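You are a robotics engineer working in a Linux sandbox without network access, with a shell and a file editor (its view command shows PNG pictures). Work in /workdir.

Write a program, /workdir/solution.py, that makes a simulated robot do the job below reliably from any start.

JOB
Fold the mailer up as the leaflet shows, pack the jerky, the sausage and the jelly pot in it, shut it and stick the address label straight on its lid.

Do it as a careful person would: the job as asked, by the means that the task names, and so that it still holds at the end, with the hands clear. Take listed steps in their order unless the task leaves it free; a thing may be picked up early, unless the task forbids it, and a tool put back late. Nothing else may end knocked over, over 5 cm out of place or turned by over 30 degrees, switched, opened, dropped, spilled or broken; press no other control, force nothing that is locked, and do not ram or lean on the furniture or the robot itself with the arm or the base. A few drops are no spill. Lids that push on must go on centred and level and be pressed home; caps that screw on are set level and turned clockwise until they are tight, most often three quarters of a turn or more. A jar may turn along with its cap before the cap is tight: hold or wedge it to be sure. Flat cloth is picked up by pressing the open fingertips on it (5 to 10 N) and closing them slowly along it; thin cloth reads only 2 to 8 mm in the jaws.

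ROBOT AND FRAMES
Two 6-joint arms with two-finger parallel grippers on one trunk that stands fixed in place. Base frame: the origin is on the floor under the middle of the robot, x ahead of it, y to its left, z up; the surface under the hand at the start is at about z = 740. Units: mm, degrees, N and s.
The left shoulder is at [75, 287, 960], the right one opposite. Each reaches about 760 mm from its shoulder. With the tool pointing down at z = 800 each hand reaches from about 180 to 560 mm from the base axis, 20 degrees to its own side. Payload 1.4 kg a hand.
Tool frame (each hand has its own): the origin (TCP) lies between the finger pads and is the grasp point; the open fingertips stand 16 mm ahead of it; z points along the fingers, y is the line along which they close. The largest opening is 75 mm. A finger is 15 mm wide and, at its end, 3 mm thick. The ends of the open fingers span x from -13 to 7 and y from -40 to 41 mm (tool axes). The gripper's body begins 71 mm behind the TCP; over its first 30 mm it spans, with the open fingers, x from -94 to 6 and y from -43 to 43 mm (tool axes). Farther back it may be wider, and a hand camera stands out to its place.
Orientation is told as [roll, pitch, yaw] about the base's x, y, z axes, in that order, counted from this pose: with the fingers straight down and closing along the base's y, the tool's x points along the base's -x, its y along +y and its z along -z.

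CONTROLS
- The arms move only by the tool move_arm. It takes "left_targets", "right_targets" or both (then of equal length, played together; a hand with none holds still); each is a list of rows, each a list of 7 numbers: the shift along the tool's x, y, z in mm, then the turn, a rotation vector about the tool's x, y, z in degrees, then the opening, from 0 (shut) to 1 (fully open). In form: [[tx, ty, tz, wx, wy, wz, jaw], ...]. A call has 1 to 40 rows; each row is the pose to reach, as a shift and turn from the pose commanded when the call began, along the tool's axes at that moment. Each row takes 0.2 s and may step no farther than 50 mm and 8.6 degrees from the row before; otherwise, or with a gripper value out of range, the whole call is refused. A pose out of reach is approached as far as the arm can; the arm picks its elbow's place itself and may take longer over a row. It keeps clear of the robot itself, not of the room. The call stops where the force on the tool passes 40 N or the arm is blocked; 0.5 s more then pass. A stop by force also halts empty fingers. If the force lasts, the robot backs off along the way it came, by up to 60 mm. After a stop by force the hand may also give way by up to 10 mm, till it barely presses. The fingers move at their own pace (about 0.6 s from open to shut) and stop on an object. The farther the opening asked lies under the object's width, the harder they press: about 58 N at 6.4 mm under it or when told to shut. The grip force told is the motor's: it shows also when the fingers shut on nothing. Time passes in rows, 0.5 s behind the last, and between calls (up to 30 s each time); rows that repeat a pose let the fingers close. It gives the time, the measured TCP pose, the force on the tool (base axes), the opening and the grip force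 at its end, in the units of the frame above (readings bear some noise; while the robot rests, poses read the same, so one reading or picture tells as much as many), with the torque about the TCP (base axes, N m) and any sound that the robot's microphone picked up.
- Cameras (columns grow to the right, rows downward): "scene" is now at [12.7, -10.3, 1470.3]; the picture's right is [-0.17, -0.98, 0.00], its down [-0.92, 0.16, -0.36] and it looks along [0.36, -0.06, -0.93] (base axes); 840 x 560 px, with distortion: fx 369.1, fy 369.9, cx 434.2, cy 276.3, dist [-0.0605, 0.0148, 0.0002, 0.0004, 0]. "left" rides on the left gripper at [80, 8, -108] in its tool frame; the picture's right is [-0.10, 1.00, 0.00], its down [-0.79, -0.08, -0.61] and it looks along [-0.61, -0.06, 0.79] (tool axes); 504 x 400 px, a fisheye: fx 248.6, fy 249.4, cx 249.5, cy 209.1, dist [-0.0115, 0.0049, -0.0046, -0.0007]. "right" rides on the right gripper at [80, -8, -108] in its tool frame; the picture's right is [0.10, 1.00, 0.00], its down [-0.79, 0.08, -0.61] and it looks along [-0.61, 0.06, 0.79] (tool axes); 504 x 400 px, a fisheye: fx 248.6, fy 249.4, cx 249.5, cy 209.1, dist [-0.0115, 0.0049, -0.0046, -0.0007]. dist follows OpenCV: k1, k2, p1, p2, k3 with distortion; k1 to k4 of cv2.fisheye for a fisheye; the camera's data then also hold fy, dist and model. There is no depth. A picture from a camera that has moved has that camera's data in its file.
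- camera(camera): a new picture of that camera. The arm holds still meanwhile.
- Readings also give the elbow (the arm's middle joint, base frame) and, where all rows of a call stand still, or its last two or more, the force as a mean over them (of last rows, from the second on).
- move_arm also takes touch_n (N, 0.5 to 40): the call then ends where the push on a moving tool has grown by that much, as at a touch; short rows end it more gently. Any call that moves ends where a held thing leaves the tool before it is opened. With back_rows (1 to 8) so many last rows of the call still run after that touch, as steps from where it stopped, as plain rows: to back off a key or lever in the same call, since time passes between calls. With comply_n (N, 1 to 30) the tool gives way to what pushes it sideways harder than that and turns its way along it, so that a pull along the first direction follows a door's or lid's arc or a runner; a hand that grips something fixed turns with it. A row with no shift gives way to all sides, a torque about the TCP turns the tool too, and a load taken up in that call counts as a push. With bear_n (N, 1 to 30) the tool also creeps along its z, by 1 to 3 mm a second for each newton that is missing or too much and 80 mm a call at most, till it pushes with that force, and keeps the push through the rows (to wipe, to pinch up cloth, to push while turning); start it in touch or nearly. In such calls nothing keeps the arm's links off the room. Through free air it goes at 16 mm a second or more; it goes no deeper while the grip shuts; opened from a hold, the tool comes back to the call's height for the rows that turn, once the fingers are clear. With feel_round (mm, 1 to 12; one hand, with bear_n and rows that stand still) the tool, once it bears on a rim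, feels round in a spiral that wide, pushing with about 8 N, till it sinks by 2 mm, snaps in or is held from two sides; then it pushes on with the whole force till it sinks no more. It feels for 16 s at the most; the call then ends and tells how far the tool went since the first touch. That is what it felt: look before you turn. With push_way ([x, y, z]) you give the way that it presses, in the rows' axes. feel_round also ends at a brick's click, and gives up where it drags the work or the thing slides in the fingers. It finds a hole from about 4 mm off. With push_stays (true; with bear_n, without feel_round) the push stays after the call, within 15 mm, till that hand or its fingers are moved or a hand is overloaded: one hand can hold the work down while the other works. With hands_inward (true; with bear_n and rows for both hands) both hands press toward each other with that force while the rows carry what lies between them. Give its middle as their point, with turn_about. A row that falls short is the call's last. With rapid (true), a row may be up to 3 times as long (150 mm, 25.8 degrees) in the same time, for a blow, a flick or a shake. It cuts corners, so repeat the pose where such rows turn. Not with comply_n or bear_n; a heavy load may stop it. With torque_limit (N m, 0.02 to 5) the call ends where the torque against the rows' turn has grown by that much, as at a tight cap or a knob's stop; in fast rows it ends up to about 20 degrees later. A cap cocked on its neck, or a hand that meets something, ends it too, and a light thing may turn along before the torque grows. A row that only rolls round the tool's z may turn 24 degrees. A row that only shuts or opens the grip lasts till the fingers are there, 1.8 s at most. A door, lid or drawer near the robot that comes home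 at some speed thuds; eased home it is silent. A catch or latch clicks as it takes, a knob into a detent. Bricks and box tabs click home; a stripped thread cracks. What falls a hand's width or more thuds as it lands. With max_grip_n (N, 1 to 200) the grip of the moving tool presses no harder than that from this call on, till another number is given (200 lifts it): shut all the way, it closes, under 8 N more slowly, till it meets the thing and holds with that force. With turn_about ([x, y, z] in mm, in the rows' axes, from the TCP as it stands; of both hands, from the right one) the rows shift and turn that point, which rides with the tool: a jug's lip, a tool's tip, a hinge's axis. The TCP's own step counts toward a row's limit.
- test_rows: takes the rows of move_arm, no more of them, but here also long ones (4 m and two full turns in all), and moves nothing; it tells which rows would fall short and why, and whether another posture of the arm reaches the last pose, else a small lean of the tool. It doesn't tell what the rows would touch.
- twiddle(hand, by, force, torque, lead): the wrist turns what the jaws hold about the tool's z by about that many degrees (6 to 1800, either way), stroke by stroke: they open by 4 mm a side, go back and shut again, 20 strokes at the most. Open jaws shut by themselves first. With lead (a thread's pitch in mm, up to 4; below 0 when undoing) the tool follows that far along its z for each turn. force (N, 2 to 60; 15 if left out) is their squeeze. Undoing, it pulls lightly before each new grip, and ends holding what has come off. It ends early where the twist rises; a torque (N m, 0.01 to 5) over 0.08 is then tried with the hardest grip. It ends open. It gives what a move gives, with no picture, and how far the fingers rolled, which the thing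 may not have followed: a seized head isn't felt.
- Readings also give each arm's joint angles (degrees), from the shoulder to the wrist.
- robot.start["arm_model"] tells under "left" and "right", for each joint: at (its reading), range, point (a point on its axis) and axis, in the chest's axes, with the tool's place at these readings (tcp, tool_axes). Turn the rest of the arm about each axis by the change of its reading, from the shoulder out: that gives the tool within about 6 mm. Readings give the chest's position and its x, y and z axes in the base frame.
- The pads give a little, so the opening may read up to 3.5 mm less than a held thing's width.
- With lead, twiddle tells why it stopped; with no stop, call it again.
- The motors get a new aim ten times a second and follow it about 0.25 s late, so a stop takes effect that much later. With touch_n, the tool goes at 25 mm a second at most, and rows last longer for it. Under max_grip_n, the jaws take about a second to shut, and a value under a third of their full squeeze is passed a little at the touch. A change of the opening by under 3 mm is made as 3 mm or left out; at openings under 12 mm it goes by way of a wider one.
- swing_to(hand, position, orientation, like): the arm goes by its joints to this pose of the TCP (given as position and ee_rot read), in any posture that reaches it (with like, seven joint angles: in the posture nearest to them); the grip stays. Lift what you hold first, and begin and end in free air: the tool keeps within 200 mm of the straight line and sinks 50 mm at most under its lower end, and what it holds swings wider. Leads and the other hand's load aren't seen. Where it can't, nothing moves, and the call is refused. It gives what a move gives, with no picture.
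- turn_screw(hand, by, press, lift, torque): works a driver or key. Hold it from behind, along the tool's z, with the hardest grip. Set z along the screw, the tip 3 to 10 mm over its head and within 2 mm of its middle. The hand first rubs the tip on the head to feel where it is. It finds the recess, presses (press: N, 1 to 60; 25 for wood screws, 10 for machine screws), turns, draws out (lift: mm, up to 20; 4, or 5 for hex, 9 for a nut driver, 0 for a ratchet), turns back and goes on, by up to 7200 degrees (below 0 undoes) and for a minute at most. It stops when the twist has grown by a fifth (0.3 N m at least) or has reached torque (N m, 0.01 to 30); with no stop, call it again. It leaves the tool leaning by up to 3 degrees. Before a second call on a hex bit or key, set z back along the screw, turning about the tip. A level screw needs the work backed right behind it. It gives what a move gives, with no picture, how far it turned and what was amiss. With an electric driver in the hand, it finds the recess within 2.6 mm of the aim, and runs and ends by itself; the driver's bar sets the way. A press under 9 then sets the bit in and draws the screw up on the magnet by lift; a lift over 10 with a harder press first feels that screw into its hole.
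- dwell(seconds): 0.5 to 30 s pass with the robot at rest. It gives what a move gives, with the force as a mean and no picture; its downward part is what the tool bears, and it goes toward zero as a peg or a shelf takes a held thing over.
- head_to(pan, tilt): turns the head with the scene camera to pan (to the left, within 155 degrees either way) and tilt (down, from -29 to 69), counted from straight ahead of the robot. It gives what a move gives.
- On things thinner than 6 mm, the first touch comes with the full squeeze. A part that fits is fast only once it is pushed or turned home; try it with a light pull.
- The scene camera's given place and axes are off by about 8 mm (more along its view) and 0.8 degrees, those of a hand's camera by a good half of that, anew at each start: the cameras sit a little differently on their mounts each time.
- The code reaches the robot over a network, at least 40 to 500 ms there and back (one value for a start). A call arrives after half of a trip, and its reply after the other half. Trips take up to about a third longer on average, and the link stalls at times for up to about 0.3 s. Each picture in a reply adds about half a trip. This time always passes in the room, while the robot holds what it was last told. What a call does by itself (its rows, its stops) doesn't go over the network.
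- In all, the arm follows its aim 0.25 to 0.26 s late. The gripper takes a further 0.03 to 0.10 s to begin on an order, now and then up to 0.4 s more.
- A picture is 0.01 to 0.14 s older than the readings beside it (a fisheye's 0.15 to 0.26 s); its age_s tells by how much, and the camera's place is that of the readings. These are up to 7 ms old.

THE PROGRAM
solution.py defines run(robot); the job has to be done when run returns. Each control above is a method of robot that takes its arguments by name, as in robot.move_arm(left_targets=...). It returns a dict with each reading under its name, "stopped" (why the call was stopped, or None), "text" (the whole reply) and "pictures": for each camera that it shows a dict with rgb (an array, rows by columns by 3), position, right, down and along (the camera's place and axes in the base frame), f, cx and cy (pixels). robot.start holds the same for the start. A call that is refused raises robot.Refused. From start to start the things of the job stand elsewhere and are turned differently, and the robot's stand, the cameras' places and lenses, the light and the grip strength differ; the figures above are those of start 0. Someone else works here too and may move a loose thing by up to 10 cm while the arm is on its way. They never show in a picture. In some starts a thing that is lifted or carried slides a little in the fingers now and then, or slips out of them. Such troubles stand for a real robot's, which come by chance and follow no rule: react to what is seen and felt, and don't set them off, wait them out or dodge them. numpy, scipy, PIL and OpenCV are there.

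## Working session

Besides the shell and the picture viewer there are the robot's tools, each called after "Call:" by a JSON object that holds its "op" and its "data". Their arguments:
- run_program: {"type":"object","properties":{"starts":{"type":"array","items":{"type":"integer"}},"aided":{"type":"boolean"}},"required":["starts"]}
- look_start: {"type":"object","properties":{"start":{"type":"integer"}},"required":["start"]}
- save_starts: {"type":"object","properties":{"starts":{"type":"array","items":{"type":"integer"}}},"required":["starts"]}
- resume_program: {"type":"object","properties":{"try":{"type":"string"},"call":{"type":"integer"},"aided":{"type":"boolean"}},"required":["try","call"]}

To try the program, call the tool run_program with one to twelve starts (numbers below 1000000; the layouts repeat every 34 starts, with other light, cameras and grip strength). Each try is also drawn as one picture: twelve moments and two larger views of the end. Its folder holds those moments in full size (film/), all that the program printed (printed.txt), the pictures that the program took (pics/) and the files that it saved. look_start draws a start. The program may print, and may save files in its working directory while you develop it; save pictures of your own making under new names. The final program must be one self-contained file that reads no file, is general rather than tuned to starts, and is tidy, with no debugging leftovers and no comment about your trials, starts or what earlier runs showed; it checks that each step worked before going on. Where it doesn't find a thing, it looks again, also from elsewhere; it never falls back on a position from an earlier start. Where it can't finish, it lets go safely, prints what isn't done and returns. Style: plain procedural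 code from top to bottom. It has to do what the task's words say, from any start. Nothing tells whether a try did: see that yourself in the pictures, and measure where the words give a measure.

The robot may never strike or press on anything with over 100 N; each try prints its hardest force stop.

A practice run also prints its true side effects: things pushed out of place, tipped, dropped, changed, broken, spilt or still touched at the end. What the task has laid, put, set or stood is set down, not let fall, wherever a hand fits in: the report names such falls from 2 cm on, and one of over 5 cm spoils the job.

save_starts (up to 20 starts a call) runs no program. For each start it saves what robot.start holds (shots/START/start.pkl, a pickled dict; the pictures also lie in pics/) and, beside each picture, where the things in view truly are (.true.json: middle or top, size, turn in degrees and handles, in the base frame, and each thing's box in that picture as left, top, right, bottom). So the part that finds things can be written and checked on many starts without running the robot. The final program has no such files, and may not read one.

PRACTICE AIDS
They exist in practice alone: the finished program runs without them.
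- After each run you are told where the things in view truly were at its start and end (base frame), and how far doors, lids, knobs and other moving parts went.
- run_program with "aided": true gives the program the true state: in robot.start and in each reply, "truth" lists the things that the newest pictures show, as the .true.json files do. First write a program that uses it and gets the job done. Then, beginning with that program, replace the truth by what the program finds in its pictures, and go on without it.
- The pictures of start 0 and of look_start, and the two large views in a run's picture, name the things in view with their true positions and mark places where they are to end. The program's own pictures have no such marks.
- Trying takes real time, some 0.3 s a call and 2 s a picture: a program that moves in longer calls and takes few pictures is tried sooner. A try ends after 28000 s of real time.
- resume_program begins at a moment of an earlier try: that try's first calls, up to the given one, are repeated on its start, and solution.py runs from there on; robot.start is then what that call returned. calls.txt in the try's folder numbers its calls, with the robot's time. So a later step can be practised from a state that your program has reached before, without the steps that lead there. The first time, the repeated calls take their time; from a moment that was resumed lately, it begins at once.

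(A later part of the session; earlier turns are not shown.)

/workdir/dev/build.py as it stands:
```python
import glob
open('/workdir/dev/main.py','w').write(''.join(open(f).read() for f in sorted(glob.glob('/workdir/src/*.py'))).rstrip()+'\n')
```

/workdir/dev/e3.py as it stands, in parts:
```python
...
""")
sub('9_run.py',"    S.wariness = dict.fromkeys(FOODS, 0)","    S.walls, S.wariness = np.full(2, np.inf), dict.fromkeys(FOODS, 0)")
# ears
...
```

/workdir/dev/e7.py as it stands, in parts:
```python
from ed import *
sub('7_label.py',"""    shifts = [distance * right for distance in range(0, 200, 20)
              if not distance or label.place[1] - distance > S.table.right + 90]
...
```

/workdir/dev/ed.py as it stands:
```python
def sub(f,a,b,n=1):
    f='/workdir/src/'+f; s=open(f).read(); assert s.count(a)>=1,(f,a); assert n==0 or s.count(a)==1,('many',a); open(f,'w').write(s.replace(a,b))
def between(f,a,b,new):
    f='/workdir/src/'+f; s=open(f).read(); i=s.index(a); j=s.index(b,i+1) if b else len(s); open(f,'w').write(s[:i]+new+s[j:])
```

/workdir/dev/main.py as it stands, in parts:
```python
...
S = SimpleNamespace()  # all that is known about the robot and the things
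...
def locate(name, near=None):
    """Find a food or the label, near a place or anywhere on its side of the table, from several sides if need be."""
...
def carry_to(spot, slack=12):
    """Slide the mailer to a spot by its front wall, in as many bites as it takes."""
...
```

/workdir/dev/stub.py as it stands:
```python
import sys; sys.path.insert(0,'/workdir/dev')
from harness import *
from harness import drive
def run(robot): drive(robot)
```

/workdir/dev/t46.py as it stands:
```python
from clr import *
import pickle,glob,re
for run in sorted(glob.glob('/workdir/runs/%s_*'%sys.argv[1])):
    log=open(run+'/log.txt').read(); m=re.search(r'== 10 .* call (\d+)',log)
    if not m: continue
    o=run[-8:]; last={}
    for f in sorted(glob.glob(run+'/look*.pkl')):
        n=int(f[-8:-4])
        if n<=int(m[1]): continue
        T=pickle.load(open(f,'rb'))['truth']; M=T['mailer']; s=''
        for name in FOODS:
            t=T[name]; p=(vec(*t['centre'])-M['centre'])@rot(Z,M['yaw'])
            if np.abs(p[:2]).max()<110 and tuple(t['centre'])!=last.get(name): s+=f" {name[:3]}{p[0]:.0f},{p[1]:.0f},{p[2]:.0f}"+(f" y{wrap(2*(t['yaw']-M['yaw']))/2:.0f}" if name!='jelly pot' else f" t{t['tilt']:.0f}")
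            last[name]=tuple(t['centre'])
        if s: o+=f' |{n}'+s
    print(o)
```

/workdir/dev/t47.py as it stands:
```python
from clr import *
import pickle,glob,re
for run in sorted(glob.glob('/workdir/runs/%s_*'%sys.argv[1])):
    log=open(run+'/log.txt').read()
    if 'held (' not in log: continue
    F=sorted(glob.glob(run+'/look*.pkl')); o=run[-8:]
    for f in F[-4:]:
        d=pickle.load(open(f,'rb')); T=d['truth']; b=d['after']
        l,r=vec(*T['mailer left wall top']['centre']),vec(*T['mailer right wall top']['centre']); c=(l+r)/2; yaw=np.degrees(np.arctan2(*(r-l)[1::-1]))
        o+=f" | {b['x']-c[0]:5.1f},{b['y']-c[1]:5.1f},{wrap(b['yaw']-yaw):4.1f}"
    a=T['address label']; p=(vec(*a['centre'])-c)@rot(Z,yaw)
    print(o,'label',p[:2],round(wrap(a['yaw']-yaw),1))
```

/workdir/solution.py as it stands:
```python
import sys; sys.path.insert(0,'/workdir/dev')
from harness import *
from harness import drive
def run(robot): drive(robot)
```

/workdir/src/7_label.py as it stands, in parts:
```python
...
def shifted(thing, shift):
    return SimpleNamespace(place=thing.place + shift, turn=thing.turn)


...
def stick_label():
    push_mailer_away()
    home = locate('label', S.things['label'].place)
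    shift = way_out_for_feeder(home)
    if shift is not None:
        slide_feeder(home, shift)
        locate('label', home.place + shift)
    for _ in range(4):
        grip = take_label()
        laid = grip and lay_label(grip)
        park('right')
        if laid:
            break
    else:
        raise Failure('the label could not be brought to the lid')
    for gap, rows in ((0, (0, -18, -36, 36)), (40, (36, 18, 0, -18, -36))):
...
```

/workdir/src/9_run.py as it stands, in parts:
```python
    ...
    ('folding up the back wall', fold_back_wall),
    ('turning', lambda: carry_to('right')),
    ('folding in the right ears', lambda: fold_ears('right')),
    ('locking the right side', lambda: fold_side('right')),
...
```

Call:
{"op": "resume_program", "data": {"try": "111_start30", "call": 516, "aided": true}}

```text
start 30: the program ran to its end; ended at 1669 s after 263 calls; force stops 0; side effects: none; picture: runs/115_start30/film.png
truly, at the start (base frame, mm): mailer middle [371.0, 23.0, 741.0], turned -133.0 degrees; jerky middle [276.0, 424.0, 750.0], turned -130.0 degrees; mailer inside top [374.0, 20.0, 743.0], turned -133.0 degrees; sausage middle [525.0, 344.0, 758.0], turned -144.0 degrees; jelly pot middle [234.0, 243.0, 759.0], turned -102.0 degrees; address label middle [241.0, -356.0, 815.0], turned -102.0 degrees; label feeder middle [281.0, -365.0, 777.0], turned -102.0 degrees; mailer left front ear middle [388.0, 179.0, 741.0], turned to -0.0 degrees (shut 90.0, open 0.0); mailer front wall middle [302.0, 88.0, 741.0], turned to 0.0 degrees (shut 90.0, open 0.0); mailer left outer wall middle [464.0, 122.0, 741.0], turned to 0.0 degrees (shut 90.0, open 0.0); mailer left wall top middle [490.0, 149.0, 741.0], turned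 to 0.0 degrees (shut 90.0, open 0.0); mailer left inner wall middle [515.0, 176.0, 741.0], turned to 0.0 degrees (shut 90.0, open 0.0); mailer right lid wing middle [432.0, -192.0, 741.0], turned to 0.0 degrees (shut 90.0, open 0.0); mailer right back ear middle [355.0, -133.0, 741.0], turned to 0.0 degrees (shut 90.0, open 0.0); mailer right front ear middle [217.0, -4.0, 741.0], turned to -0.0 degrees (shut 90.0, open 0.0); mailer right inner wall middle [228.0, -131.0, 741.0], turned to 0.0 degrees (shut 90.0, open 0.0)
truly, at the end (base frame, mm): address label middle [479.0, -43.0, 810.0], turned -89.0 degrees; label feeder middle [285.0, -359.0, 777.0], turned -102.0 degrees; mailer right wall top middle [482.0, -117.0, 811.0], turned to 89.6 degrees (shut 90.0, open 0.0); mailer right outer wall middle [482.0, -120.0, 776.0], turned to 89.6 degrees (shut 90.0, open 0.0); mailer right inner wall middle [481.0, -113.0, 777.0], turned to 89.8 degrees (shut 90.0, open 0.0); mailer left wall top middle [472.0, 78.0, 810.0], turned to 94.7 degrees (shut 90.0, open 0.0); mailer left outer wall middle [472.0, 81.0, 776.0], turned to 89.6 degrees (shut 90.0, open 0.0); mailer left inner wall middle [472.0, 74.0, 776.0], turned to 84.7 degrees (shut 90.0, open 0.0); mailer front wall middle [415.0, -23.0, 776.0], turned to 89.5 degrees (shut 90.0, open 0.0); mailer tuck flap middle [418.0, -22.0, 775.0], turned to 88.1 degrees (shut 90.0, open 0.0); mailer lid middle [477.0, -19.0, 808.0], turned to 91.5 degrees (shut 90.0, open 0.0); leaflet middle [750.0, 291.0, 873.0], turned -86.0 degrees; mailer back wall middle [538.0, -16.0, 776.0], turned to 90.7 degrees (shut 90.0, open 0.0)
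truly, parts that move: mailer left front ear turns from 90 (shut) to 0 (open) degrees: -0 at the start, -0 to -0 on the way, -0 at the end; mailer front wall turns from 90 (shut) to 0 (open) degrees: 0 at the start, 0 to 90.1 on the way, 89.5 at the end; mailer left outer wall turns from 90 (shut) to 0 (open) degrees: 0 at the start, 0 to 89.6 on the way, 89.6 at the end; mailer left wall top turns from 90 (shut) to 0 (open) degrees: 0 at the start, 0 to 94.8 on the way, 94.7 at the end; mailer left inner wall turns from 90 (shut) to 0 (open) degrees: 0 at the start, 0 to 84.7 on the way, 84.7 at the end; mailer right lid wing turns from 90 (shut) to 0 (open) degrees: 0 at the start, 0 to 117.9 on the way, 89.1 at the end; mailer right back ear turns from 90 (shut) to 0 (open) degrees: 0 at the start, 0 to 0 on the way, 0 at the end; mailer right front ear turns from 90 (shut) to 0 (open) degrees: -0 at the start, -0 to 89.5 on the way, 89.5 at the end
checkpoint 0.3 10 516
10@516 11@536 12@556 13@576 14@597 15@613 16@661 17@779 real 865s
```

```bash
cd /workdir; cut -c1-200 runs/115_start30/log.txt | grep -v -E 'tuck_flap|crease_wings|bend_flap|slide_feeder'; cd dev; python t46.py 115; python t47.py 115
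```

```text
== 10 packing the sausage call 516 t1068 real 0
  519 find sausage left 0.75 err [-5.  0.] 0
  524 pick:1055 sausa474,471,57 y172 t1 l[-497  93  48]g35
  525 put_in:1672 sausa318,164,133 y91 t1 l[-189 -62 126]g35
  526 put_in:1675 sausa388,-18,60 y90 t11 l[-7 10 54]g35
  527 put_in:1677 sausa402,-14,28 y90 t11 l[-11 23 22]g35
  528 put_in:1678 sausa416,-16,22 y89 t10 l[-9 37 15]g35
  529 put_in:1680 sausa420,-16,21 y89 t0 l[-8 38 15]g47
  536 LOOK lies_in_mail:1688 d0.000 0.1s err -6.6,-0.9,-0.1 lt=90/95 li=90/85
  536 find sausage scene 0.72 err [-6. -2.] 0
== 11 packing the jerky call 536 t1110 real 51
  539 find jerky left 0.73 err [-10.  -1.] 0
  544 pick:1055 jerky272,423,55 y-130 t0 l[-444 -114  51]g52
  545 put_in:1672 jerky321,161,130 y91 t1 l[-189 -62 126]g52
  546 put_in:1675 jerky362,-29,60 y90 t1 l[ 1 -19 58]g52
  547 put_in:1677 jerky366,-31,30 y90 t2 l[ 4 -16 28]g52
  548 put_in:1678 jerky370,-27,17 y90 t1 l[ -1 -11 14]g52
  549 put_in:1680 M383,-24,0 y-92 t0 F=88 jerky370,-27,13 y89 t0 l[ 0 -11 14]g60
  556 LOOK lies_in_mail:1688 d0.000 0.2s err -7.0,-0.9,-0.1 lt=90/95 li=90/85
  556 find jerky scene 0.41 err [-6. -1.] 0
== 12 packing the jelly pot call 556 t1154 real 108
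  559 find jelly pot left 0.97 err [-9.  2.] -0
  563 grip_food:1012 jelly237,534,19 y-103 t1 
  564 pick:1055 jelly235,532,63 y-103 t1 l[-553 -170  58]g45
  565 put_in:1672 jelly325,160,130 y-155 t1 l[-187 -63 125]g45
  566 put_in:1675 jelly360,-30,88 y-155 t1 l[ 3 -19 84]g45
  567 put_in:1677 jelly360,-27,56 y-155 t1 l[ -1 -20 52]g45
  568 put_in:1678 jelly367,-26,42 y-155 t1 l[ -2 -12 38]g45
  576 LOOK lies_in_mail:1688 d0.000 0.1s err -7.1,-1.0,-0.1 lt=90/95 li=90/85
  576 find jelly pot scene 0.88 err [ 3. -1.] -0
== 13 folding in the wings of the lid call 576 t1192 real 155
  597 LOOK look_at_lid:1739 d0.000 2.5s err -6.8,-1.4,0.2 lid=-8/-11 lt=90/95 li=90/85
== 14 folding in the tuck flap call 597 t1240 real 251
  613 LOOK look_at_lid:1739 d0.000 2.3s err -7.7,-0.4,-0.3 tf=58/62 lt=90/95 li=90/85
== 15 shutting the lid call 613 t1279 real 315
  616 enter_wings:1830 lid=-8 lw=106 rw=104 l[-77 58 142]g50 r[ 77 56 144]g50
  617 enter_wings:1832 M395,-30,1 y-91 t0 lid=45 l[-80  1 103]g42 r[ 81 -1 103]g42
  618 enter_wings:1835 M393,-28,0 y-91 t0 lid=58 lw=111 rw=101 l[-87 -4 95]g27 r[88 -5 94]g28
  619 enter_wings:1836 lw=109 rw=98 
  620 enter_wings:1837 B=91 lid=37 lw=88 rw=88 l[-158  11 143]g60 r[158 11 144]g60
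  627 LOOK look_at_lid:1739 d0.000 2.3s err -8.1,-2.0,-0.2 lid=42/37 tf=58/62 lw=81/88 lt=90/95 li=90/85
  661 LOOK look_at_lid:1739 d0.000 2.5s err -7.1,-1.0,0.0 lid=100/91 tf=95/88 lw=68/89 lt=90/95 li=90/85
== 16 sticking the label on call 661 t1409 real 515
  668 LOOK push_mailer_:1942 d0.000 0.1s err 78.5,7.7,5.0 lt=90/95 li=90/85
  669 find label scene 0.86 err [-7. -2.] 0
  695 find label scene 0.59 err [-4.9 -0.8] -2
  697 find label right None
  699 find label scene 0.56 err [-20.9 -22.8] -36
  701 find label right None
  703 find label scene 0.61 err [-5.9 -2.8] 0
  705 find label right None
  707 find label scene None
  709 find label right 0.56 err [9.1 6.2] -89
  713 find label right 0.78 err [-3.9  2.2] 0
  715 take_label:2034 addre214,-512,128 y-101 t49 r[ 470 -302 151]g0
  716 held_label:2040 addre486,-46,141 y-87 t20 r[ 25 -19 153]g0
  held (45, 30, 1) (np.float64(0.0), np.float64(71.00000000000001), np.float64(-2.9999999999999942))
  718 lay_label:2067 addre484,-40,107 y-87 t45 r[ 20 -14 129]g0
  719 lay_label:2068 addre482,-43,79 y-88 t1 r[ 22 -26 82]g0
  722 lay_label:2073 addre482,-43,79 y-88 t4 l[23 13 74]g0
  723 lay_label:2074 addre479,-43,72 y-89 t2 r[ 23 -47 82]g16
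  779 LOOK stick_label:2104 d0.000 0.2s err 77.6,7.3,5.1 lt=90/95 li=90/85
  779 find label scene 0.89 err [-6.  -0.7] 0
_start30 |536 sau-7,36,19 y-1 |556 sau-8,41,19 y0 jer3,-13,11 y1 |576 jel3,-16,41 t0 |597 sau-9,41,20 y0 jer3,-13,12 y1 jel2,-16,41 t0 |613 sau-9,39,20 y0 jer2,-15,12 y1 jel1,-18,41 t0 |627 sau-8,40,20 y0 jer3,-14,12 y1 jel2,-17,41 t0 |661 jer2,-14,12 y1 jel3,-17,41 t0
_start30 |  -8.1, -1.5,-0.0 |  -7.1, -1.0,-0.2 |  -7.5,  0.2, 0.1 |  -8.4, -0.2, 0.2 label [23.6  0.8] -1.9
```

```bash
cd /workdir/dev; cat > e8.py <<'E'
from ed import *
sub('7_label.py',"""        locate('label', home.place + shift)
""","""        S.things['label'] = shifted(home, shift)
""")
sub('9_run.py',"""    ('turning', lambda: carry_to('right')),
""","")
E
python e8.py; python build.py; cd ..; cp dev/stub.py solution.py; grep -n "carry_to" src/*.py
```

```text
src/4_fold.py:175:def carry_to(spot, slack=12):
src/4_fold.py:371:    carry_to('right' if side == 'right' else 'rest')
src/5_pack.py:48:        carry_to('rest', 25)
```

Call:
{"op": "run_program", "data": {"starts": [38,40,42,45,47,48,49,51,54,55,56,57], "aided": true}}

```text
start 38: the program ran to its end; ended at 1496 s after 737 calls; force stops 0; side effects: none; picture: runs/116_start38/film.png
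truly, at the start (base frame, mm): mailer middle [367.0, 103.0, 741.0], turned -165.0 degrees; jerky middle [301.0, 339.0, 750.0], turned 35.0 degrees; mailer inside top [368.0, 99.0, 743.0], turned -165.0 degrees; sausage middle [457.0, 437.0, 758.0], turned 39.0 degrees; jelly pot middle [333.0, 439.0, 759.0], turned 72.0 degrees; address label middle [386.0, -324.0, 815.0], turned -109.0 degrees; label feeder middle [425.0, -337.0, 777.0], turned -109.0 degrees; mailer front wall middle [343.0, 195.0, 741.0], turned to 0.0 degrees (shut 90.0, open 0.0); mailer right front ear middle [223.0, 163.0, 741.0], turned to -0.0 degrees (shut 90.0, open 0.0); mailer tuck flap middle [438.0, -169.0, 741.0], turned to -0.0 degrees (shut 90.0, open 0.0); mailer right lid wing middle [304.0, -111.0, 741.0], turned to 0.0 degrees (shut 90.0, open 0.0); mailer left front ear middle [465.0, 226.0, 741.0], turned to -0.0 degrees (shut 90.0, open 0.0); mailer right outer wall middle [236.0, 69.0, 741.0], turned to -0.0 degrees (shut 90.0, open 0.0); mailer right wall top middle [200.0, 59.0, 741.0], turned to -0.0 degrees (shut 90.0, open 0.0); mailer lid middle [415.0, -82.0, 741.0], turned to -0.0 degrees (shut 90.0, open 0.0); mailer right inner wall middle [164.0, 50.0, 741.0], turned to -0.0 degrees (shut 90.0, open 0.0)
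truly, at the end (base frame, mm): address label middle [468.0, -35.0, 810.0], turned -87.0 degrees; label feeder middle [425.0, -337.0, 777.0], turned -109.0 degrees; mailer right wall top middle [472.0, -108.0, 810.0], turned to 93.5 degrees (shut 90.0, open 0.0); mailer right outer wall middle [472.0, -112.0, 776.0], turned to 89.6 degrees (shut 90.0, open 0.0); mailer right inner wall middle [472.0, -105.0, 776.0], turned to 85.9 degrees (shut 90.0, open 0.0); mailer left wall top middle [464.0, 87.0, 810.0], turned to 94.7 degrees (shut 90.0, open 0.0); mailer left outer wall middle [464.0, 90.0, 776.0], turned to 89.6 degrees (shut 90.0, open 0.0); mailer left inner wall middle [464.0, 83.0, 776.0], turned to 84.7 degrees (shut 90.0, open 0.0); mailer front wall middle [406.0, -13.0, 776.0], turned to 89.4 degrees (shut 90.0, open 0.0); mailer lid middle [469.0, -11.0, 808.0], turned to 91.5 degrees (shut 90.0, open 0.0); mailer back wall middle [529.0, -8.0, 776.0], turned to 90.7 degrees (shut 90.0, open 0.0)
truly, parts that move: mailer front wall turns from 90 (shut) to 0 (open) degrees: 0 at the start, 0 to 146 on the way, 89.4 at the end; mailer right front ear turns from 90 (shut) to 0 (open) degrees: -0 at the start, -26.5 to 151 on the way, 89.5 at the end; mailer tuck flap turns from 90 (shut) to 0 (open) degrees: -0 at the start, -1.4 to 119.9 on the way, 88.5 at the end; mailer right lid wing turns from 90 (shut) to 0 (open) degrees: 0 at the start, 0 to 118.5 on the way, 89.1 at the end; mailer left front ear turns from 90 (shut) to 0 (open) degrees: -0 at the start, -26.5 to 156.6 on the way, 89.5 at the end; mailer right outer wall turns from 90 (shut) to 0 (open) degrees: -0 at the start, -0 to 90.3 on the way, 89.6 at the end; mailer right wall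 top turns from 90 (shut) to 0 (open) degrees: -0 at the start, -0 to 97.2 on the way, 93.5 at the end; mailer lid turns from 90 (shut) to 0 (open) degrees: -0 at the start, -57.4 to 91.5 on the way, 91.5 at the end
0@0 1@51 2@97 3@151 4@215 5@275 6@363 7@425 8@481 9@537 10@557 11@577 12@597 13@618 14@638 15@687 16@737 real 2142s

start 40: the program ran to its end; ended at 1291 s after 678 calls; force stops 0; side effects: parcel box right side is still touched; parcel box right inner is still touched; picture: runs/116_start40/film.png
truly, at the start (base frame, mm): mailer middle [382.0, -46.0, 741.0], turned -109.0 degrees; jerky middle [618.0, 131.0, 750.0], turned -161.0 degrees; mailer inside top [386.0, -47.0, 743.0], turned -109.0 degrees; sausage middle [450.0, 289.0, 758.0], turned 162.0 degrees; jelly pot middle [629.0, 286.0, 759.0], turned -56.0 degrees; address label middle [522.0, -374.0, 815.0], turned -120.0 degrees; mailer left front ear middle [334.0, 104.0, 741.0], turned to -0.0 degrees (shut 90.0, open 0.0); mailer left outer wall middle [427.0, 82.0, 741.0], turned to 0.0 degrees (shut 90.0, open 0.0); mailer left wall top middle [439.0, 118.0, 741.0], turned to 0.0 degrees (shut 90.0, open 0.0); mailer front wall middle [292.0, -14.0, 741.0], turned to 0.0 degrees (shut 90.0, open 0.0); mailer left inner wall middle [452.0, 153.0, 741.0], turned to 0.0 degrees (shut 90.0, open 0.0); mailer left back ear middle [513.0, 41.0, 741.0], turned to 0.0 degrees (shut 90.0, open 0.0); mailer right inner wall middle [312.0, -245.0, 741.0], turned to 0.0 degrees (shut 90.0, open 0.0); mailer back wall middle [473.0, -78.0, 741.0], turned to -0.0 degrees (shut 90.0, open 0.0); mailer right front ear middle [251.0, -132.0, 741.0], turned to -0.0 degrees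 (shut 90.0, open 0.0); mailer right wall top middle [324.0, -209.0, 741.0], turned to 0.0 degrees (shut 90.0, open 0.0)
truly, at the end (base frame, mm): mailer middle [379.0, 105.0, 741.0], turned -74.0 degrees; jerky middle [310.0, 476.0, 750.0], turned -86.0 degrees; mailer inside top [383.0, 106.0, 743.0], turned -74.0 degrees; sausage middle [452.0, 472.0, 758.0], turned 177.0 degrees; jelly pot middle [560.0, 328.0, 759.0], turned -56.0 degrees; address label middle [522.0, -374.0, 815.0], turned -120.0 degrees; mailer right inner wall middle [402.0, 24.0, 783.0], turned to 99.4 degrees (shut 90.0, open 0.0); mailer right outer wall middle [407.0, 7.0, 776.0], turned to 88.6 degrees (shut 90.0, open 0.0); mailer right back ear middle [442.0, 21.0, 777.0], turned to 89.3 degrees (shut 90.0, open 0.0); mailer right wall top middle [406.0, 9.0, 812.0], turned to 59.2 degrees (shut 90.0, open 0.0); mailer right front ear middle [370.0, 1.0, 777.0], turned to 89.3 degrees (shut 90.0, open 0.0); mailer back wall middle [442.0, 122.0, 776.0], turned to 84.2 degrees (shut 90.0, open 0.0); mailer left lid wing middle [424.0, 237.0, 870.0], turned to 0.0 degrees (shut 90.0, open 0.0); mailer right lid wing middle [486.0, 15.0, 870.0], turned to 1.4 degrees (shut 90.0, open 0.0); mailer front wall middle [317.0, 87.0, 776.0], turned to 84.2 degrees (shut 90.0, open 0.0); mailer lid middle [455.0, 126.0, 869.0], turned to -4.0 degrees (shut 90.0, open 0.0)
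truly, parts that move: mailer left front ear turns from 90 (shut) to 0 (open) degrees: -0 at the start, -24.1 to -0 on the way, -10.6 at the end; mailer left outer wall turns from 90 (shut) to 0 (open) degrees: 0 at the start, -0.1 to 0.4 on the way, 0.2 at the end; mailer left wall top turns from 90 (shut) to 0 (open) degrees: 0 at the start, 0 to 1.1 on the way, 1.1 at the end; mailer front wall turns from 90 (shut) to 0 (open) degrees: 0 at the start, 0 to 145.2 on the way, 84.2 at the end; mailer left inner wall turns from 90 (shut) to 0 (open) degrees: 0 at the start, 0 to 1.2 on the way, 1.1 at the end; mailer left back ear turns from 90 (shut) to 0 (open) degrees: 0 at the start, -19.3 to 0.2 on the way, -7.7 at the end; mailer right inner wall turns from 90 (shut) to 0 (open) degrees: 0 at the start, 0 to 115.5 on the way, 99.4 at the end; mailer back wall turns from 90 (shut) to 0 (open) degrees: -0 at the start, -0 to 143.4 on the way, 84.2 at the end
0@0 1@51 2@97 3@142 4@204 5@267 6@355 FAILURE the right side could not be locked real 1954s

start 42: the program ran to its end; ended at 1564 s after 759 calls; force stops 0; side effects: none; picture: runs/116_start42/film.png
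truly, at the start (base frame, mm): mailer middle [440.0, -96.0, 741.0], turned 133.0 degrees; jerky middle [559.0, 327.0, 750.0], turned 175.0 degrees; mailer inside top [437.0, -98.0, 743.0], turned 133.0 degrees; sausage middle [376.0, 201.0, 758.0], turned 22.0 degrees; jelly pot middle [389.0, 345.0, 759.0], turned -177.0 degrees; address label middle [395.0, -451.0, 815.0], turned -61.0 degrees; mailer back wall middle [369.0, -161.0, 741.0], turned to -0.0 degrees (shut 90.0, open 0.0); mailer right back ear middle [285.0, -68.0, 741.0], turned to 0.0 degrees (shut 90.0, open 0.0); mailer right lid wing middle [221.0, -140.0, 741.0], turned to 0.0 degrees (shut 90.0, open 0.0); mailer lid middle [300.0, -225.0, 741.0], turned to -0.0 degrees (shut 90.0, open 0.0); mailer right outer wall middle [348.0, 4.0, 741.0], turned to 0.0 degrees (shut 90.0, open 0.0); mailer right wall top middle [322.0, 32.0, 741.0], turned to 0.0 degrees (shut 90.0, open 0.0); mailer tuck flap middle [233.0, -286.0, 741.0], turned to -0.0 degrees (shut 90.0, open 0.0); mailer left back ear middle [455.0, -252.0, 741.0], turned to 0.0 degrees (shut 90.0, open 0.0); mailer left lid wing middle [377.0, -310.0, 741.0], turned to 0.0 degrees (shut 90.0, open 0.0); mailer right inner wall middle [297.0, 59.0, 741.0], turned to 0.0 degrees (shut 90.0, open 0.0)
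truly, at the end (base frame, mm): address label middle [471.0, -49.0, 810.0], turned -87.0 degrees; label feeder middle [431.0, -431.0, 777.0], turned -61.0 degrees; mailer right wall top middle [474.0, -123.0, 810.0], turned to 91.5 degrees (shut 90.0, open 0.0); mailer right outer wall middle [474.0, -127.0, 776.0], turned to 89.6 degrees (shut 90.0, open 0.0); mailer right inner wall middle [474.0, -119.0, 776.0], turned to 88.0 degrees (shut 90.0, open 0.0); mailer left wall top middle [465.0, 72.0, 810.0], turned to 94.7 degrees (shut 90.0, open 0.0); mailer left outer wall middle [464.0, 75.0, 776.0], turned to 89.6 degrees (shut 90.0, open 0.0); mailer left inner wall middle [465.0, 68.0, 776.0], turned to 84.7 degrees (shut 90.0, open 0.0); mailer front wall middle [407.0, -29.0, 776.0], turned to 89.4 degrees (shut 90.0, open 0.0); mailer lid middle [470.0, -26.0, 808.0], turned to 91.4 degrees (shut 90.0, open 0.0)
truly, parts that move: mailer back wall turns from 90 (shut) to 0 (open) degrees: -0 at the start, -0 to 144.6 on the way, 90.6 at the end; mailer right back ear turns from 90 (shut) to 0 (open) degrees: 0 at the start, -22.6 to 148.2 on the way, 89.5 at the end; mailer right lid wing turns from 90 (shut) to 0 (open) degrees: 0 at the start, 0 to 117.5 on the way, 89.1 at the end; mailer lid turns from 90 (shut) to 0 (open) degrees: -0 at the start, -53.9 to 91.5 on the way, 91.4 at the end; mailer right outer wall turns from 90 (shut) to 0 (open) degrees: 0 at the start, 0 to 90.3 on the way, 89.6 at the end; mailer right wall top turns from 90 (shut) to 0 (open) degrees: 0 at the start, 0 to 96 on the way, 91.5 at the end; mailer tuck flap turns from 90 (shut) to 0 (open) degrees: -0 at the start, -1.6 to 120.5 on the way, 88.2 at the end; mailer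 left back ear turns from 90 (shut) to 0 (open) degrees: 0 at the start, -22.6 to 148.5 on the way, 89.5 at the end
0@0 1@51 2@103 3@168 4@227 5@290 6@378 7@434 8@490 9@552 10@572 11@592 12@612 13@633 14@649 15@699 16@755 real 2205s

start 45: the program ran to its end; ended at 1331 s after 711 calls; force stops 0; side effects: none; picture: runs/116_start45/film.png
truly, at the start (base frame, mm): mailer middle [518.0, -60.0, 741.0], turned 37.0 degrees; jerky middle [409.0, 426.0, 750.0], turned -104.0 degrees; mailer inside top [516.0, -57.0, 743.0], turned 37.0 degrees; sausage middle [464.0, 536.0, 758.0], turned -4.0 degrees; jelly pot middle [386.0, 315.0, 759.0], turned -142.0 degrees; address label middle [455.0, -350.0, 815.0], turned -112.0 degrees; mailer tuck flap middle [350.0, 166.0, 741.0], turned to -0.0 degrees (shut 90.0, open 0.0); label feeder middle [493.0, -366.0, 777.0], turned -112.0 degrees; mailer lid middle [404.0, 93.0, 741.0], turned to -0.0 degrees (shut 90.0, open 0.0); mailer left inner wall middle [349.0, -186.0, 741.0], turned to 0.0 degrees (shut 90.0, open 0.0); mailer right lid wing middle [497.0, 162.0, 741.0], turned to 0.0 degrees (shut 90.0, open 0.0); mailer left lid wing middle [312.0, 24.0, 741.0], turned to 0.0 degrees (shut 90.0, open 0.0); mailer left wall top middle [379.0, -163.0, 741.0], turned to 0.0 degrees (shut 90.0, open 0.0); mailer left front ear middle [474.0, -211.0, 741.0], turned to -0.0 degrees (shut 90.0, open 0.0); mailer back wall middle [461.0, 17.0, 741.0], turned to -0.0 degrees (shut 90.0, open 0.0); mailer left outer wall middle [409.0, -141.0, 741.0], turned to 0.0 degrees (shut 90.0, open 0.0)
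truly, at the end (base frame, mm): address label middle [465.0, -55.0, 810.0], turned -88.0 degrees; label feeder middle [493.0, -366.0, 777.0], turned -112.0 degrees; mailer right wall top middle [470.0, -128.0, 811.0], turned to 84.5 degrees (shut 90.0, open 0.0); mailer right outer wall middle [470.0, -131.0, 776.0], turned to 89.6 degrees (shut 90.0, open 0.0); mailer right inner wall middle [470.0, -124.0, 777.0], turned to 94.9 degrees (shut 90.0, open 0.0); mailer left wall top middle [462.0, 67.0, 810.0], turned to 94.6 degrees (shut 90.0, open 0.0); mailer left outer wall middle [461.0, 71.0, 776.0], turned to 89.6 degrees (shut 90.0, open 0.0); mailer left inner wall middle [462.0, 64.0, 776.0], turned to 84.7 degrees (shut 90.0, open 0.0); mailer front wall middle [404.0, -33.0, 776.0], turned to 89.5 degrees (shut 90.0, open 0.0); mailer lid middle [466.0, -30.0, 808.0], turned to 91.5 degrees (shut 90.0, open 0.0); mailer back wall middle [527.0, -28.0, 776.0], turned to 90.7 degrees (shut 90.0, open 0.0)
truly, parts that move: mailer tuck flap turns from 90 (shut) to 0 (open) degrees: -0 at the start, -1.4 to 119.8 on the way, 88.5 at the end; mailer lid turns from 90 (shut) to 0 (open) degrees: -0 at the start, -53.3 to 91.5 on the way, 91.5 at the end; mailer left inner wall turns from 90 (shut) to 0 (open) degrees: 0 at the start, 0 to 106.1 on the way, 84.7 at the end; mailer right lid wing turns from 90 (shut) to 0 (open) degrees: 0 at the start, 0 to 117.8 on the way, 89.2 at the end; mailer left lid wing turns from 90 (shut) to 0 (open) degrees: 0 at the start, 0 to 115.7 on the way, 89.1 at the end; mailer left wall top turns from 90 (shut) to 0 (open) degrees: 0 at the start, 0 to 99.3 on the way, 94.6 at the end; mailer left front ear turns from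 90 (shut) to 0 (open) degrees: -0 at the start, -26.9 to 155.6 on the way, 89.5 at the end; mailer back wall turns from 90 (shut) to 0 (open) degrees: -0 at the start, -0 to 144.4 on the way, 90.7 at the end
0@0 1@51 2@87 3@114 4@179 5@239 6@340 7@396 8@452 9@512 10@532 11@552 12@572 13@593 14@613 15@661 16@711 real 1954s

start 47: the program ran to its end; ended at 937 s after 524 calls; force stops 0; side effects: parcel box lid is still touched; parcel box flap is still touched; picture: runs/116_start47/film.png
truly, at the start (base frame, mm): mailer middle [408.0, -11.0, 741.0], turned -128.0 degrees; jerky middle [528.0, 283.0, 750.0], turned -113.0 degrees; mailer inside top [411.0, -14.0, 743.0], turned -128.0 degrees; sausage middle [398.0, 418.0, 758.0], turned 79.0 degrees; jelly pot middle [302.0, 336.0, 759.0], turned -111.0 degrees; address label middle [296.0, -365.0, 815.0], turned -102.0 degrees; label feeder middle [336.0, -373.0, 777.0], turned -102.0 degrees; mailer left front ear middle [412.0, 146.0, 741.0], turned to -0.0 degrees (shut 90.0, open 0.0); mailer front wall middle [333.0, 48.0, 741.0], turned to 0.0 degrees (shut 90.0, open 0.0); mailer right inner wall middle [277.0, -176.0, 741.0], turned to 0.0 degrees (shut 90.0, open 0.0); mailer right wall top middle [300.0, -147.0, 741.0], turned to 0.0 degrees (shut 90.0, open 0.0); mailer left outer wall middle [492.0, 95.0, 741.0], turned to 0.0 degrees (shut 90.0, open 0.0); mailer right back ear middle [405.0, -168.0, 741.0], turned to 0.0 degrees (shut 90.0, open 0.0); mailer right lid wing middle [486.0, -220.0, 741.0], turned to 0.0 degrees (shut 90.0, open 0.0); mailer left wall top middle [516.0, 125.0, 741.0], turned to 0.0 degrees (shut 90.0, open 0.0); mailer right front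 ear middle [256.0, -50.0, 741.0], turned to -0.0 degrees (shut 90.0, open 0.0)
truly, at the end (base frame, mm): mailer middle [339.0, -247.0, 741.0], turned -9.0 degrees; jerky middle [571.0, 358.0, 750.0], turned 82.0 degrees; mailer inside top [340.0, -243.0, 743.0], turned -9.0 degrees; sausage middle [364.0, 463.0, 758.0], turned 4.0 degrees; jelly pot middle [302.0, 336.0, 759.0], turned -111.0 degrees; address label middle [296.0, -365.0, 815.0], turned -102.0 degrees; mailer lid middle [345.0, -206.0, 867.0], turned to 19.8 degrees (shut 90.0, open 0.0); mailer back wall middle [349.0, -186.0, 776.0], turned to 90.2 degrees (shut 90.0, open 0.0); mailer left lid wing middle [232.0, -189.0, 867.0], turned to 0.0 degrees (shut 90.0, open 0.0); mailer left back ear middle [226.0, -164.0, 775.0], turned to -5.3 degrees (shut 90.0, open 0.0); mailer tuck flap middle [341.0, -236.0, 952.0], turned to -1.4 degrees (shut 90.0, open 0.0); mailer front wall middle [329.0, -307.0, 776.0], turned to 90.5 degrees (shut 90.0, open 0.0); mailer right lid wing middle [459.0, -227.0, 866.0], turned to 5.2 degrees (shut 90.0, open 0.0); mailer left outer wall middle [205.0, -225.0, 742.0], turned to 0.4 degrees (shut 90.0, open 0.0); mailer right inner wall middle [450.0, -264.0, 811.0], turned to 70.2 degrees (shut 90.0, open 0.0); mailer left front ear middle [206.0, -292.0, 775.0], turned to -9.7 degrees (shut 90.0, open 0.0)
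truly, parts that move: mailer left front ear turns from 90 (shut) to 0 (open) degrees: -0 at the start, -27.6 to 0.1 on the way, -9.7 at the end; mailer front wall turns from 90 (shut) to 0 (open) degrees: 0 at the start, 0 to 146.3 on the way, 90.5 at the end; mailer right inner wall turns from 90 (shut) to 0 (open) degrees: 0 at the start, 0 to 116.9 on the way, 70.2 at the end; mailer right wall top turns from 90 (shut) to 0 (open) degrees: 0 at the start, 0 to 74.4 on the way, 40.8 at the end; mailer left outer wall turns from 90 (shut) to 0 (open) degrees: 0 at the start, -0.5 to 2.2 on the way, 0.4 at the end; mailer right back ear turns from 90 (shut) to 0 (open) degrees: 0 at the start, -18.9 to 150.2 on the way, 88.4 at the end; mailer right lid wing turns from 90 (shut) to 0 (open) degrees: 0 at the start, -2 to 24.4 on the way, 5.2 at the end; mailer left wall top turns from 90 (shut) to 0 (open) degrees: 0 at the start, 0 to 0.3 on the way, 0.1 at the end
0@0 1@51 2@83 3@146 4@206 5@268 6@356 FAILURE the left hand did not get down to the floor of the mailer real 1491s

start 48: the program ran to its end; ended at 1156 s after 647 calls; force stops 0; side effects: parcel box right side is still touched; parcel box right inner is still touched; picture: runs/116_start48/film.png
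truly, at the start (base frame, mm): mailer middle [400.0, -75.0, 741.0], turned 40.0 degrees; jerky middle [534.0, 262.0, 750.0], turned 27.0 degrees; mailer inside top [397.0, -72.0, 743.0], turned 40.0 degrees; sausage middle [345.0, 378.0, 758.0], turned 1.0 degrees; jelly pot middle [371.0, 496.0, 759.0], turned 51.0 degrees; address label middle [358.0, -357.0, 815.0], turned -88.0 degrees; mailer left back ear middle [243.0, -83.0, 741.0], turned to 0.0 degrees (shut 90.0, open 0.0); mailer back wall middle [338.0, -1.0, 741.0], turned to -0.0 degrees (shut 90.0, open 0.0); mailer left lid wing middle [189.0, -3.0, 741.0], turned to 0.0 degrees (shut 90.0, open 0.0); mailer tuck flap middle [219.0, 140.0, 741.0], turned to -0.0 degrees (shut 90.0, open 0.0); mailer right lid wing middle [365.0, 145.0, 741.0], turned to 0.0 degrees (shut 90.0, open 0.0); mailer lid middle [277.0, 71.0, 741.0], turned to -0.0 degrees (shut 90.0, open 0.0); mailer left outer wall middle [296.0, -162.0, 741.0], turned to 0.0 degrees (shut 90.0, open 0.0); mailer left wall top middle [267.0, -187.0, 741.0], turned to 0.0 degrees (shut 90.0, open 0.0); mailer left inner wall middle [239.0, -211.0, 741.0], turned to 0.0 degrees (shut 90.0, open 0.0); mailer right back ear middle [435.0, 78.0, 741.0], turned to 0.0 degrees (shut 90.0, open 0.0)
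truly, at the end (base frame, mm): mailer middle [362.0, 127.0, 741.0], turned -77.0 degrees; jerky middle [466.0, 499.0, 750.0], turned 86.0 degrees; mailer inside top [366.0, 128.0, 743.0], turned -77.0 degrees; sausage middle [286.0, 433.0, 758.0], turned 91.0 degrees; jelly pot middle [371.0, 496.0, 759.0], turned 51.0 degrees; address label middle [358.0, -357.0, 815.0], turned -88.0 degrees; mailer right inner wall middle [381.0, 45.0, 782.0], turned to 98.4 degrees (shut 90.0, open 0.0); mailer right outer wall middle [385.0, 28.0, 776.0], turned to 88.8 degrees (shut 90.0, open 0.0); mailer right back ear middle [421.0, 40.0, 778.0], turned to 89.4 degrees (shut 90.0, open 0.0); mailer right wall top middle [384.0, 30.0, 812.0], turned to 61.8 degrees (shut 90.0, open 0.0); mailer right front ear middle [347.0, 23.0, 778.0], turned to 89.4 degrees (shut 90.0, open 0.0); mailer back wall middle [426.0, 141.0, 776.0], turned to 83.7 degrees (shut 90.0, open 0.0); mailer left lid wing middle [415.0, 257.0, 869.0], turned to 0.1 degrees (shut 90.0, open 0.0); mailer front wall middle [299.0, 113.0, 776.0], turned to 83.4 degrees (shut 90.0, open 0.0); mailer right lid wing middle [465.0, 32.0, 870.0], turned to 1.4 degrees (shut 90.0, open 0.0); mailer lid middle [440.0, 145.0, 869.0], turned to -4.3 degrees (shut 90.0, open 0.0)
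truly, parts that move: mailer left back ear turns from 90 (shut) to 0 (open) degrees: 0 at the start, -20.7 to 0.1 on the way, -8.6 at the end; mailer back wall turns from 90 (shut) to 0 (open) degrees: -0 at the start, -0 to 143.9 on the way, 83.7 at the end; mailer left lid wing turns from 90 (shut) to 0 (open) degrees: 0 at the start, 0 to 0.1 on the way, 0.1 at the end; mailer tuck flap turns from 90 (shut) to 0 (open) degrees: -0 at the start, -1.4 to 3.7 on the way, -1.3 at the end; mailer right lid wing turns from 90 (shut) to 0 (open) degrees: 0 at the start, 0 to 11.2 on the way, 1.4 at the end; mailer lid turns from 90 (shut) to 0 (open) degrees: -0 at the start, -51.3 to 11.1 on the way, -4.3 at the end; mailer left outer wall turns from 90 (shut) to 0 (open) degrees: 0 at the start, 0 to 2.7 on the way, 0.2 at the end; mailer left wall top turns from 90 (shut) to 0 (open) degrees: 0 at the start, 0 to 1.1 on the way, 1.1 at the end
0@0 1@51 2@83 3@110 4@171 5@233 6@321 FAILURE the right side could not be locked real 1803s

start 49: the program ran to its end; ended at 1555 s after 791 calls; force stops 0; side effects: parcel box right side is still touched; parcel box right inner is still touched; picture: runs/116_start49/film.png
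truly, at the start (base frame, mm): mailer middle [454.0, -48.0, 741.0], turned -143.0 degrees; jerky middle [534.0, 369.0, 750.0], turned -47.0 degrees; mailer inside top [456.0, -51.0, 743.0], turned -143.0 degrees; sausage middle [433.0, 234.0, 758.0], turned 50.0 degrees; jelly pot middle [373.0, 348.0, 759.0], turned 141.0 degrees; address label middle [428.0, -378.0, 815.0], turned -114.0 degrees; mailer right front ear middle [297.0, -48.0, 741.0], turned to -0.0 degrees (shut 90.0, open 0.0); mailer right outer wall middle [345.0, -130.0, 741.0], turned to 0.0 degrees (shut 90.0, open 0.0); mailer right wall top middle [315.0, -152.0, 741.0], turned to 0.0 degrees (shut 90.0, open 0.0); mailer right inner wall middle [285.0, -175.0, 741.0], turned to 0.0 degrees (shut 90.0, open 0.0); mailer right back ear middle [411.0, -199.0, 741.0], turned to 0.0 degrees (shut 90.0, open 0.0); mailer front wall middle [396.0, 28.0, 741.0], turned to 0.0 degrees (shut 90.0, open 0.0); mailer back wall middle [512.0, -125.0, 741.0], turned to -0.0 degrees (shut 90.0, open 0.0); mailer right lid wing middle [476.0, -270.0, 741.0], turned to 0.0 degrees (shut 90.0, open 0.0); mailer left front ear middle [497.0, 103.0, 741.0], turned to -0.0 degrees (shut 90.0, open 0.0); mailer lid middle [568.0, -201.0, 741.0], turned to -0.0 degrees (shut 90.0, open 0.0)
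truly, at the end (base frame, mm): mailer middle [379.0, 115.0, 741.0], turned -76.0 degrees; jerky middle [475.0, 467.0, 750.0], turned -3.0 degrees; mailer inside top [383.0, 116.0, 743.0], turned -76.0 degrees; sausage middle [290.0, 394.0, 758.0], turned 59.0 degrees; jelly pot middle [371.0, 508.0, 759.0], turned -159.0 degrees; address label middle [428.0, -378.0, 815.0], turned -114.0 degrees; mailer right inner wall middle [399.0, 34.0, 783.0], turned to 100.6 degrees (shut 90.0, open 0.0); mailer right outer wall middle [403.0, 16.0, 776.0], turned to 88.9 degrees (shut 90.0, open 0.0); mailer right back ear middle [439.0, 29.0, 778.0], turned to 89.4 degrees (shut 90.0, open 0.0); mailer right wall top middle [403.0, 18.0, 812.0], turned to 58.3 degrees (shut 90.0, open 0.0); mailer right front ear middle [365.0, 11.0, 778.0], turned to 89.4 degrees (shut 90.0, open 0.0); mailer back wall middle [443.0, 130.0, 776.0], turned to 82.7 degrees (shut 90.0, open 0.0); mailer left lid wing middle [431.0, 246.0, 869.0], turned to 0.0 degrees (shut 90.0, open 0.0); mailer front wall middle [315.0, 99.0, 775.0], turned to 82.7 degrees (shut 90.0, open 0.0); mailer right lid wing middle [486.0, 22.0, 869.0], turned to 1.4 degrees (shut 90.0, open 0.0); mailer lid middle [459.0, 134.0, 869.0], turned to -4.1 degrees (shut 90.0, open 0.0)
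truly, parts that move: mailer right front ear turns from 90 (shut) to 0 (open) degrees: -0 at the start, -29.7 to 152.1 on the way, 89.4 at the end; mailer right outer wall turns from 90 (shut) to 0 (open) degrees: 0 at the start, 0 to 90.4 on the way, 88.9 at the end; mailer right wall top turns from 90 (shut) to 0 (open) degrees: 0 at the start, -0.1 to 74 on the way, 58.3 at the end; mailer right inner wall turns from 90 (shut) to 0 (open) degrees: 0 at the start, 0 to 117.2 on the way, 100.6 at the end; mailer right back ear turns from 90 (shut) to 0 (open) degrees: 0 at the start, -19.8 to 140.7 on the way, 89.4 at the end; mailer front wall turns from 90 (shut) to 0 (open) degrees: 0 at the start, 0 to 147.5 on the way, 82.7 at the end; mailer back wall turns from 90 (shut) to 0 (open) degrees: -0 at the start, -0 to 143.6 on the way, 82.7 at the end; mailer right lid wing turns from 90 (shut) to 0 (open) degrees: 0 at the start, 0 to 7.9 on the way, 1.4 at the end
0@0 1@51 2@97 3@178 4@297 5@360 6@462 FAILURE the right side could not be locked real 2325s

start 51: the program ran to its end; ended at 1260 s after 720 calls; force stops 0; side effects: none; picture: runs/116_start51/film.png
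truly, at the start (base frame, mm): mailer middle [416.0, -15.0, 741.0], turned -80.0 degrees; jerky middle [565.0, 290.0, 750.0], turned 145.0 degrees; mailer inside top [420.0, -14.0, 743.0], turned -80.0 degrees; sausage middle [371.0, 314.0, 758.0], turned -15.0 degrees; jelly pot middle [398.0, 399.0, 759.0], turned -57.0 degrees; address label middle [595.0, -261.0, 815.0], turned -126.0 degrees; mailer left inner wall middle [381.0, 193.0, 741.0], turned to 0.0 degrees (shut 90.0, open 0.0); mailer left wall top middle [387.0, 156.0, 741.0], turned to 0.0 degrees (shut 90.0, open 0.0); mailer left outer wall middle [393.0, 119.0, 741.0], turned to 0.0 degrees (shut 90.0, open 0.0); mailer left front ear middle [302.0, 93.0, 741.0], turned to -0.0 degrees (shut 90.0, open 0.0); mailer left back ear middle [488.0, 124.0, 741.0], turned to 0.0 degrees (shut 90.0, open 0.0); mailer right inner wall middle [451.0, -222.0, 741.0], turned to 0.0 degrees (shut 90.0, open 0.0); mailer front wall middle [322.0, -31.0, 741.0], turned to 0.0 degrees (shut 90.0, open 0.0); mailer right front ear middle [343.0, -154.0, 741.0], turned to -0.0 degrees (shut 90.0, open 0.0); mailer right wall top middle [445.0, -186.0, 741.0], turned to 0.0 degrees (shut 90.0, open 0.0); mailer left lid wing middle [585.0, 131.0, 741.0], turned to 0.0 degrees (shut 90.0, open 0.0)
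truly, at the end (base frame, mm): address label middle [473.0, -25.0, 810.0], turned -86.0 degrees; mailer right wall top middle [477.0, -97.0, 811.0], turned to 82.9 degrees (shut 90.0, open 0.0); mailer left wall top middle [466.0, 98.0, 810.0], turned to 92.7 degrees (shut 90.0, open 0.0); mailer right outer wall middle [477.0, -101.0, 776.0], turned to 89.6 degrees (shut 90.0, open 0.0); mailer left outer wall middle [466.0, 101.0, 776.0], turned to 89.6 degrees (shut 90.0, open 0.0); label feeder middle [629.0, -285.0, 777.0], turned -126.0 degrees; mailer right inner wall middle [477.0, -93.0, 777.0], turned to 96.4 degrees (shut 90.0, open 0.0); mailer left inner wall middle [466.0, 94.0, 776.0], turned to 86.7 degrees (shut 90.0, open 0.0); mailer front wall middle [410.0, -3.0, 776.0], turned to 89.4 degrees (shut 90.0, open 0.0); mailer tuck flap middle [413.0, -3.0, 775.0], turned to 88.1 degrees (shut 90.0, open 0.0); mailer lid middle [472.0, 0.0, 808.0], turned to 91.5 degrees (shut 90.0, open 0.0); mailer back wall middle [532.0, 4.0, 776.0], turned to 90.7 degrees (shut 90.0, open 0.0)
truly, parts that move: mailer left inner wall turns from 90 (shut) to 0 (open) degrees: 0 at the start, 0 to 102.1 on the way, 86.7 at the end; mailer left wall top turns from 90 (shut) to 0 (open) degrees: 0 at the start, 0 to 98.6 on the way, 92.7 at the end; mailer left outer wall turns from 90 (shut) to 0 (open) degrees: 0 at the start, 0 to 90.3 on the way, 89.6 at the end; mailer left front ear turns from 90 (shut) to 0 (open) degrees: -0 at the start, -27.9 to 151.8 on the way, 89.5 at the end; mailer left back ear turns from 90 (shut) to 0 (open) degrees: 0 at the start, -27.9 to 152.2 on the way, 89.5 at the end; mailer right inner wall turns from 90 (shut) to 0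 (open) degrees: 0 at the start, 0 to 113 on the way, 96.4 at the end; mailer front wall turns from 90 (shut) to 0 (open) degrees: 0 at the start, 0 to 146.5 on the way, 89.4 at the end; mailer right front ear turns from 90 (shut) to 0 (open) degrees: -0 at the start, -27.9 to 148.4 on the way, 89.5 at the end
0@0 1@51 2@99 3@135 4@197 5@265 6@354 7@412 8@469 9@525 10@545 11@565 12@585 13@606 14@622 15@670 16@720 real 1870s

start 54: the program ran to its end; ended at 1434 s after 750 calls; force stops 0; side effects: none; picture: runs/116_start54/film.png
truly, at the start (base frame, mm): mailer middle [467.0, -81.0, 741.0], turned -116.0 degrees; jerky middle [577.0, 229.0, 750.0], turned 36.0 degrees; mailer inside top [471.0, -82.0, 743.0], turned -116.0 degrees; sausage middle [326.0, 347.0, 758.0], turned 85.0 degrees; jelly pot middle [466.0, 384.0, 759.0], turned -172.0 degrees; address label middle [520.0, -409.0, 815.0], turned -85.0 degrees; mailer right inner wall middle [376.0, -270.0, 741.0], turned to 0.0 degrees (shut 90.0, open 0.0); mailer right wall top middle [392.0, -237.0, 741.0], turned to 0.0 degrees (shut 90.0, open 0.0); label feeder middle [561.0, -405.0, 777.0], turned -85.0 degrees; mailer right outer wall middle [408.0, -203.0, 741.0], turned to 0.0 degrees (shut 90.0, open 0.0); mailer right front ear middle [327.0, -152.0, 741.0], turned to -0.0 degrees (shut 90.0, open 0.0); mailer right back ear middle [498.0, -234.0, 741.0], turned to 0.0 degrees (shut 90.0, open 0.0); mailer right lid wing middle [589.0, -267.0, 741.0], turned to 0.0 degrees (shut 90.0, open 0.0)
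truly, at the end (base frame, mm): address label middle [473.0, -48.0, 810.0], turned -87.0 degrees; label feeder middle [561.0, -405.0, 777.0], turned -85.0 degrees; mailer right wall top middle [478.0, -120.0, 810.0], turned to 93.7 degrees (shut 90.0, open 0.0); mailer right outer wall middle [478.0, -123.0, 776.0], turned to 89.6 degrees (shut 90.0, open 0.0); mailer right inner wall middle [478.0, -116.0, 776.0], turned to 85.7 degrees (shut 90.0, open 0.0); mailer left wall top middle [468.0, 75.0, 810.0], turned to 92.8 degrees (shut 90.0, open 0.0); mailer left outer wall middle [468.0, 79.0, 776.0], turned to 89.6 degrees (shut 90.0, open 0.0); mailer left inner wall middle [469.0, 72.0, 776.0], turned to 86.6 degrees (shut 90.0, open 0.0); mailer front wall middle [412.0, -25.0, 776.0], turned to 89.6 degrees (shut 90.0, open 0.0); mailer lid middle [474.0, -22.0, 808.0], turned to 91.5 degrees (shut 90.0, open 0.0); mailer back wall middle [534.0, -19.0, 776.0], turned to 90.7 degrees (shut 90.0, open 0.0)
truly, parts that move: mailer right inner wall turns from 90 (shut) to 0 (open) degrees: 0 at the start, 0 to 109.5 on the way, 85.7 at the end; mailer right wall top turns from 90 (shut) to 0 (open) degrees: 0 at the start, -0.1 to 98.9 on the way, 93.7 at the end; mailer right outer wall turns from 90 (shut) to 0 (open) degrees: 0 at the start, 0 to 90.3 on the way, 89.6 at the end; mailer right front ear turns from 90 (shut) to 0 (open) degrees: -0 at the start, -24.1 to 149.5 on the way, 89.5 at the end; mailer right back ear turns from 90 (shut) to 0 (open) degrees: 0 at the start, -60.5 to 150.9 on the way, 89.6 at the end; mailer right lid wing turns from 90 (shut) to 0 (open) degrees: 0 at the start, 0 to 117 on the way, 89.1 at the end; mailer back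 wall turns from 90 (shut) to 0 (open) degrees: -0 at the start, -0 to 155.6 on the way, 90.7 at the end; mailer front wall turns from 90 (shut) to 0 (open) degrees: 0 at the start, 0 to 145.2 on the way, 89.6 at the end
0@0 1@51 2@97 3@160 4@225 5@292 6@382 7@440 8@498 9@554 10@574 11@594 12@614 13@635 14@651 15@700 16@750 real 2108s

start 55: the program ran to its end; ended at 1585 s after 830 calls; force stops 0; side effects: none; picture: runs/116_start55/film.png
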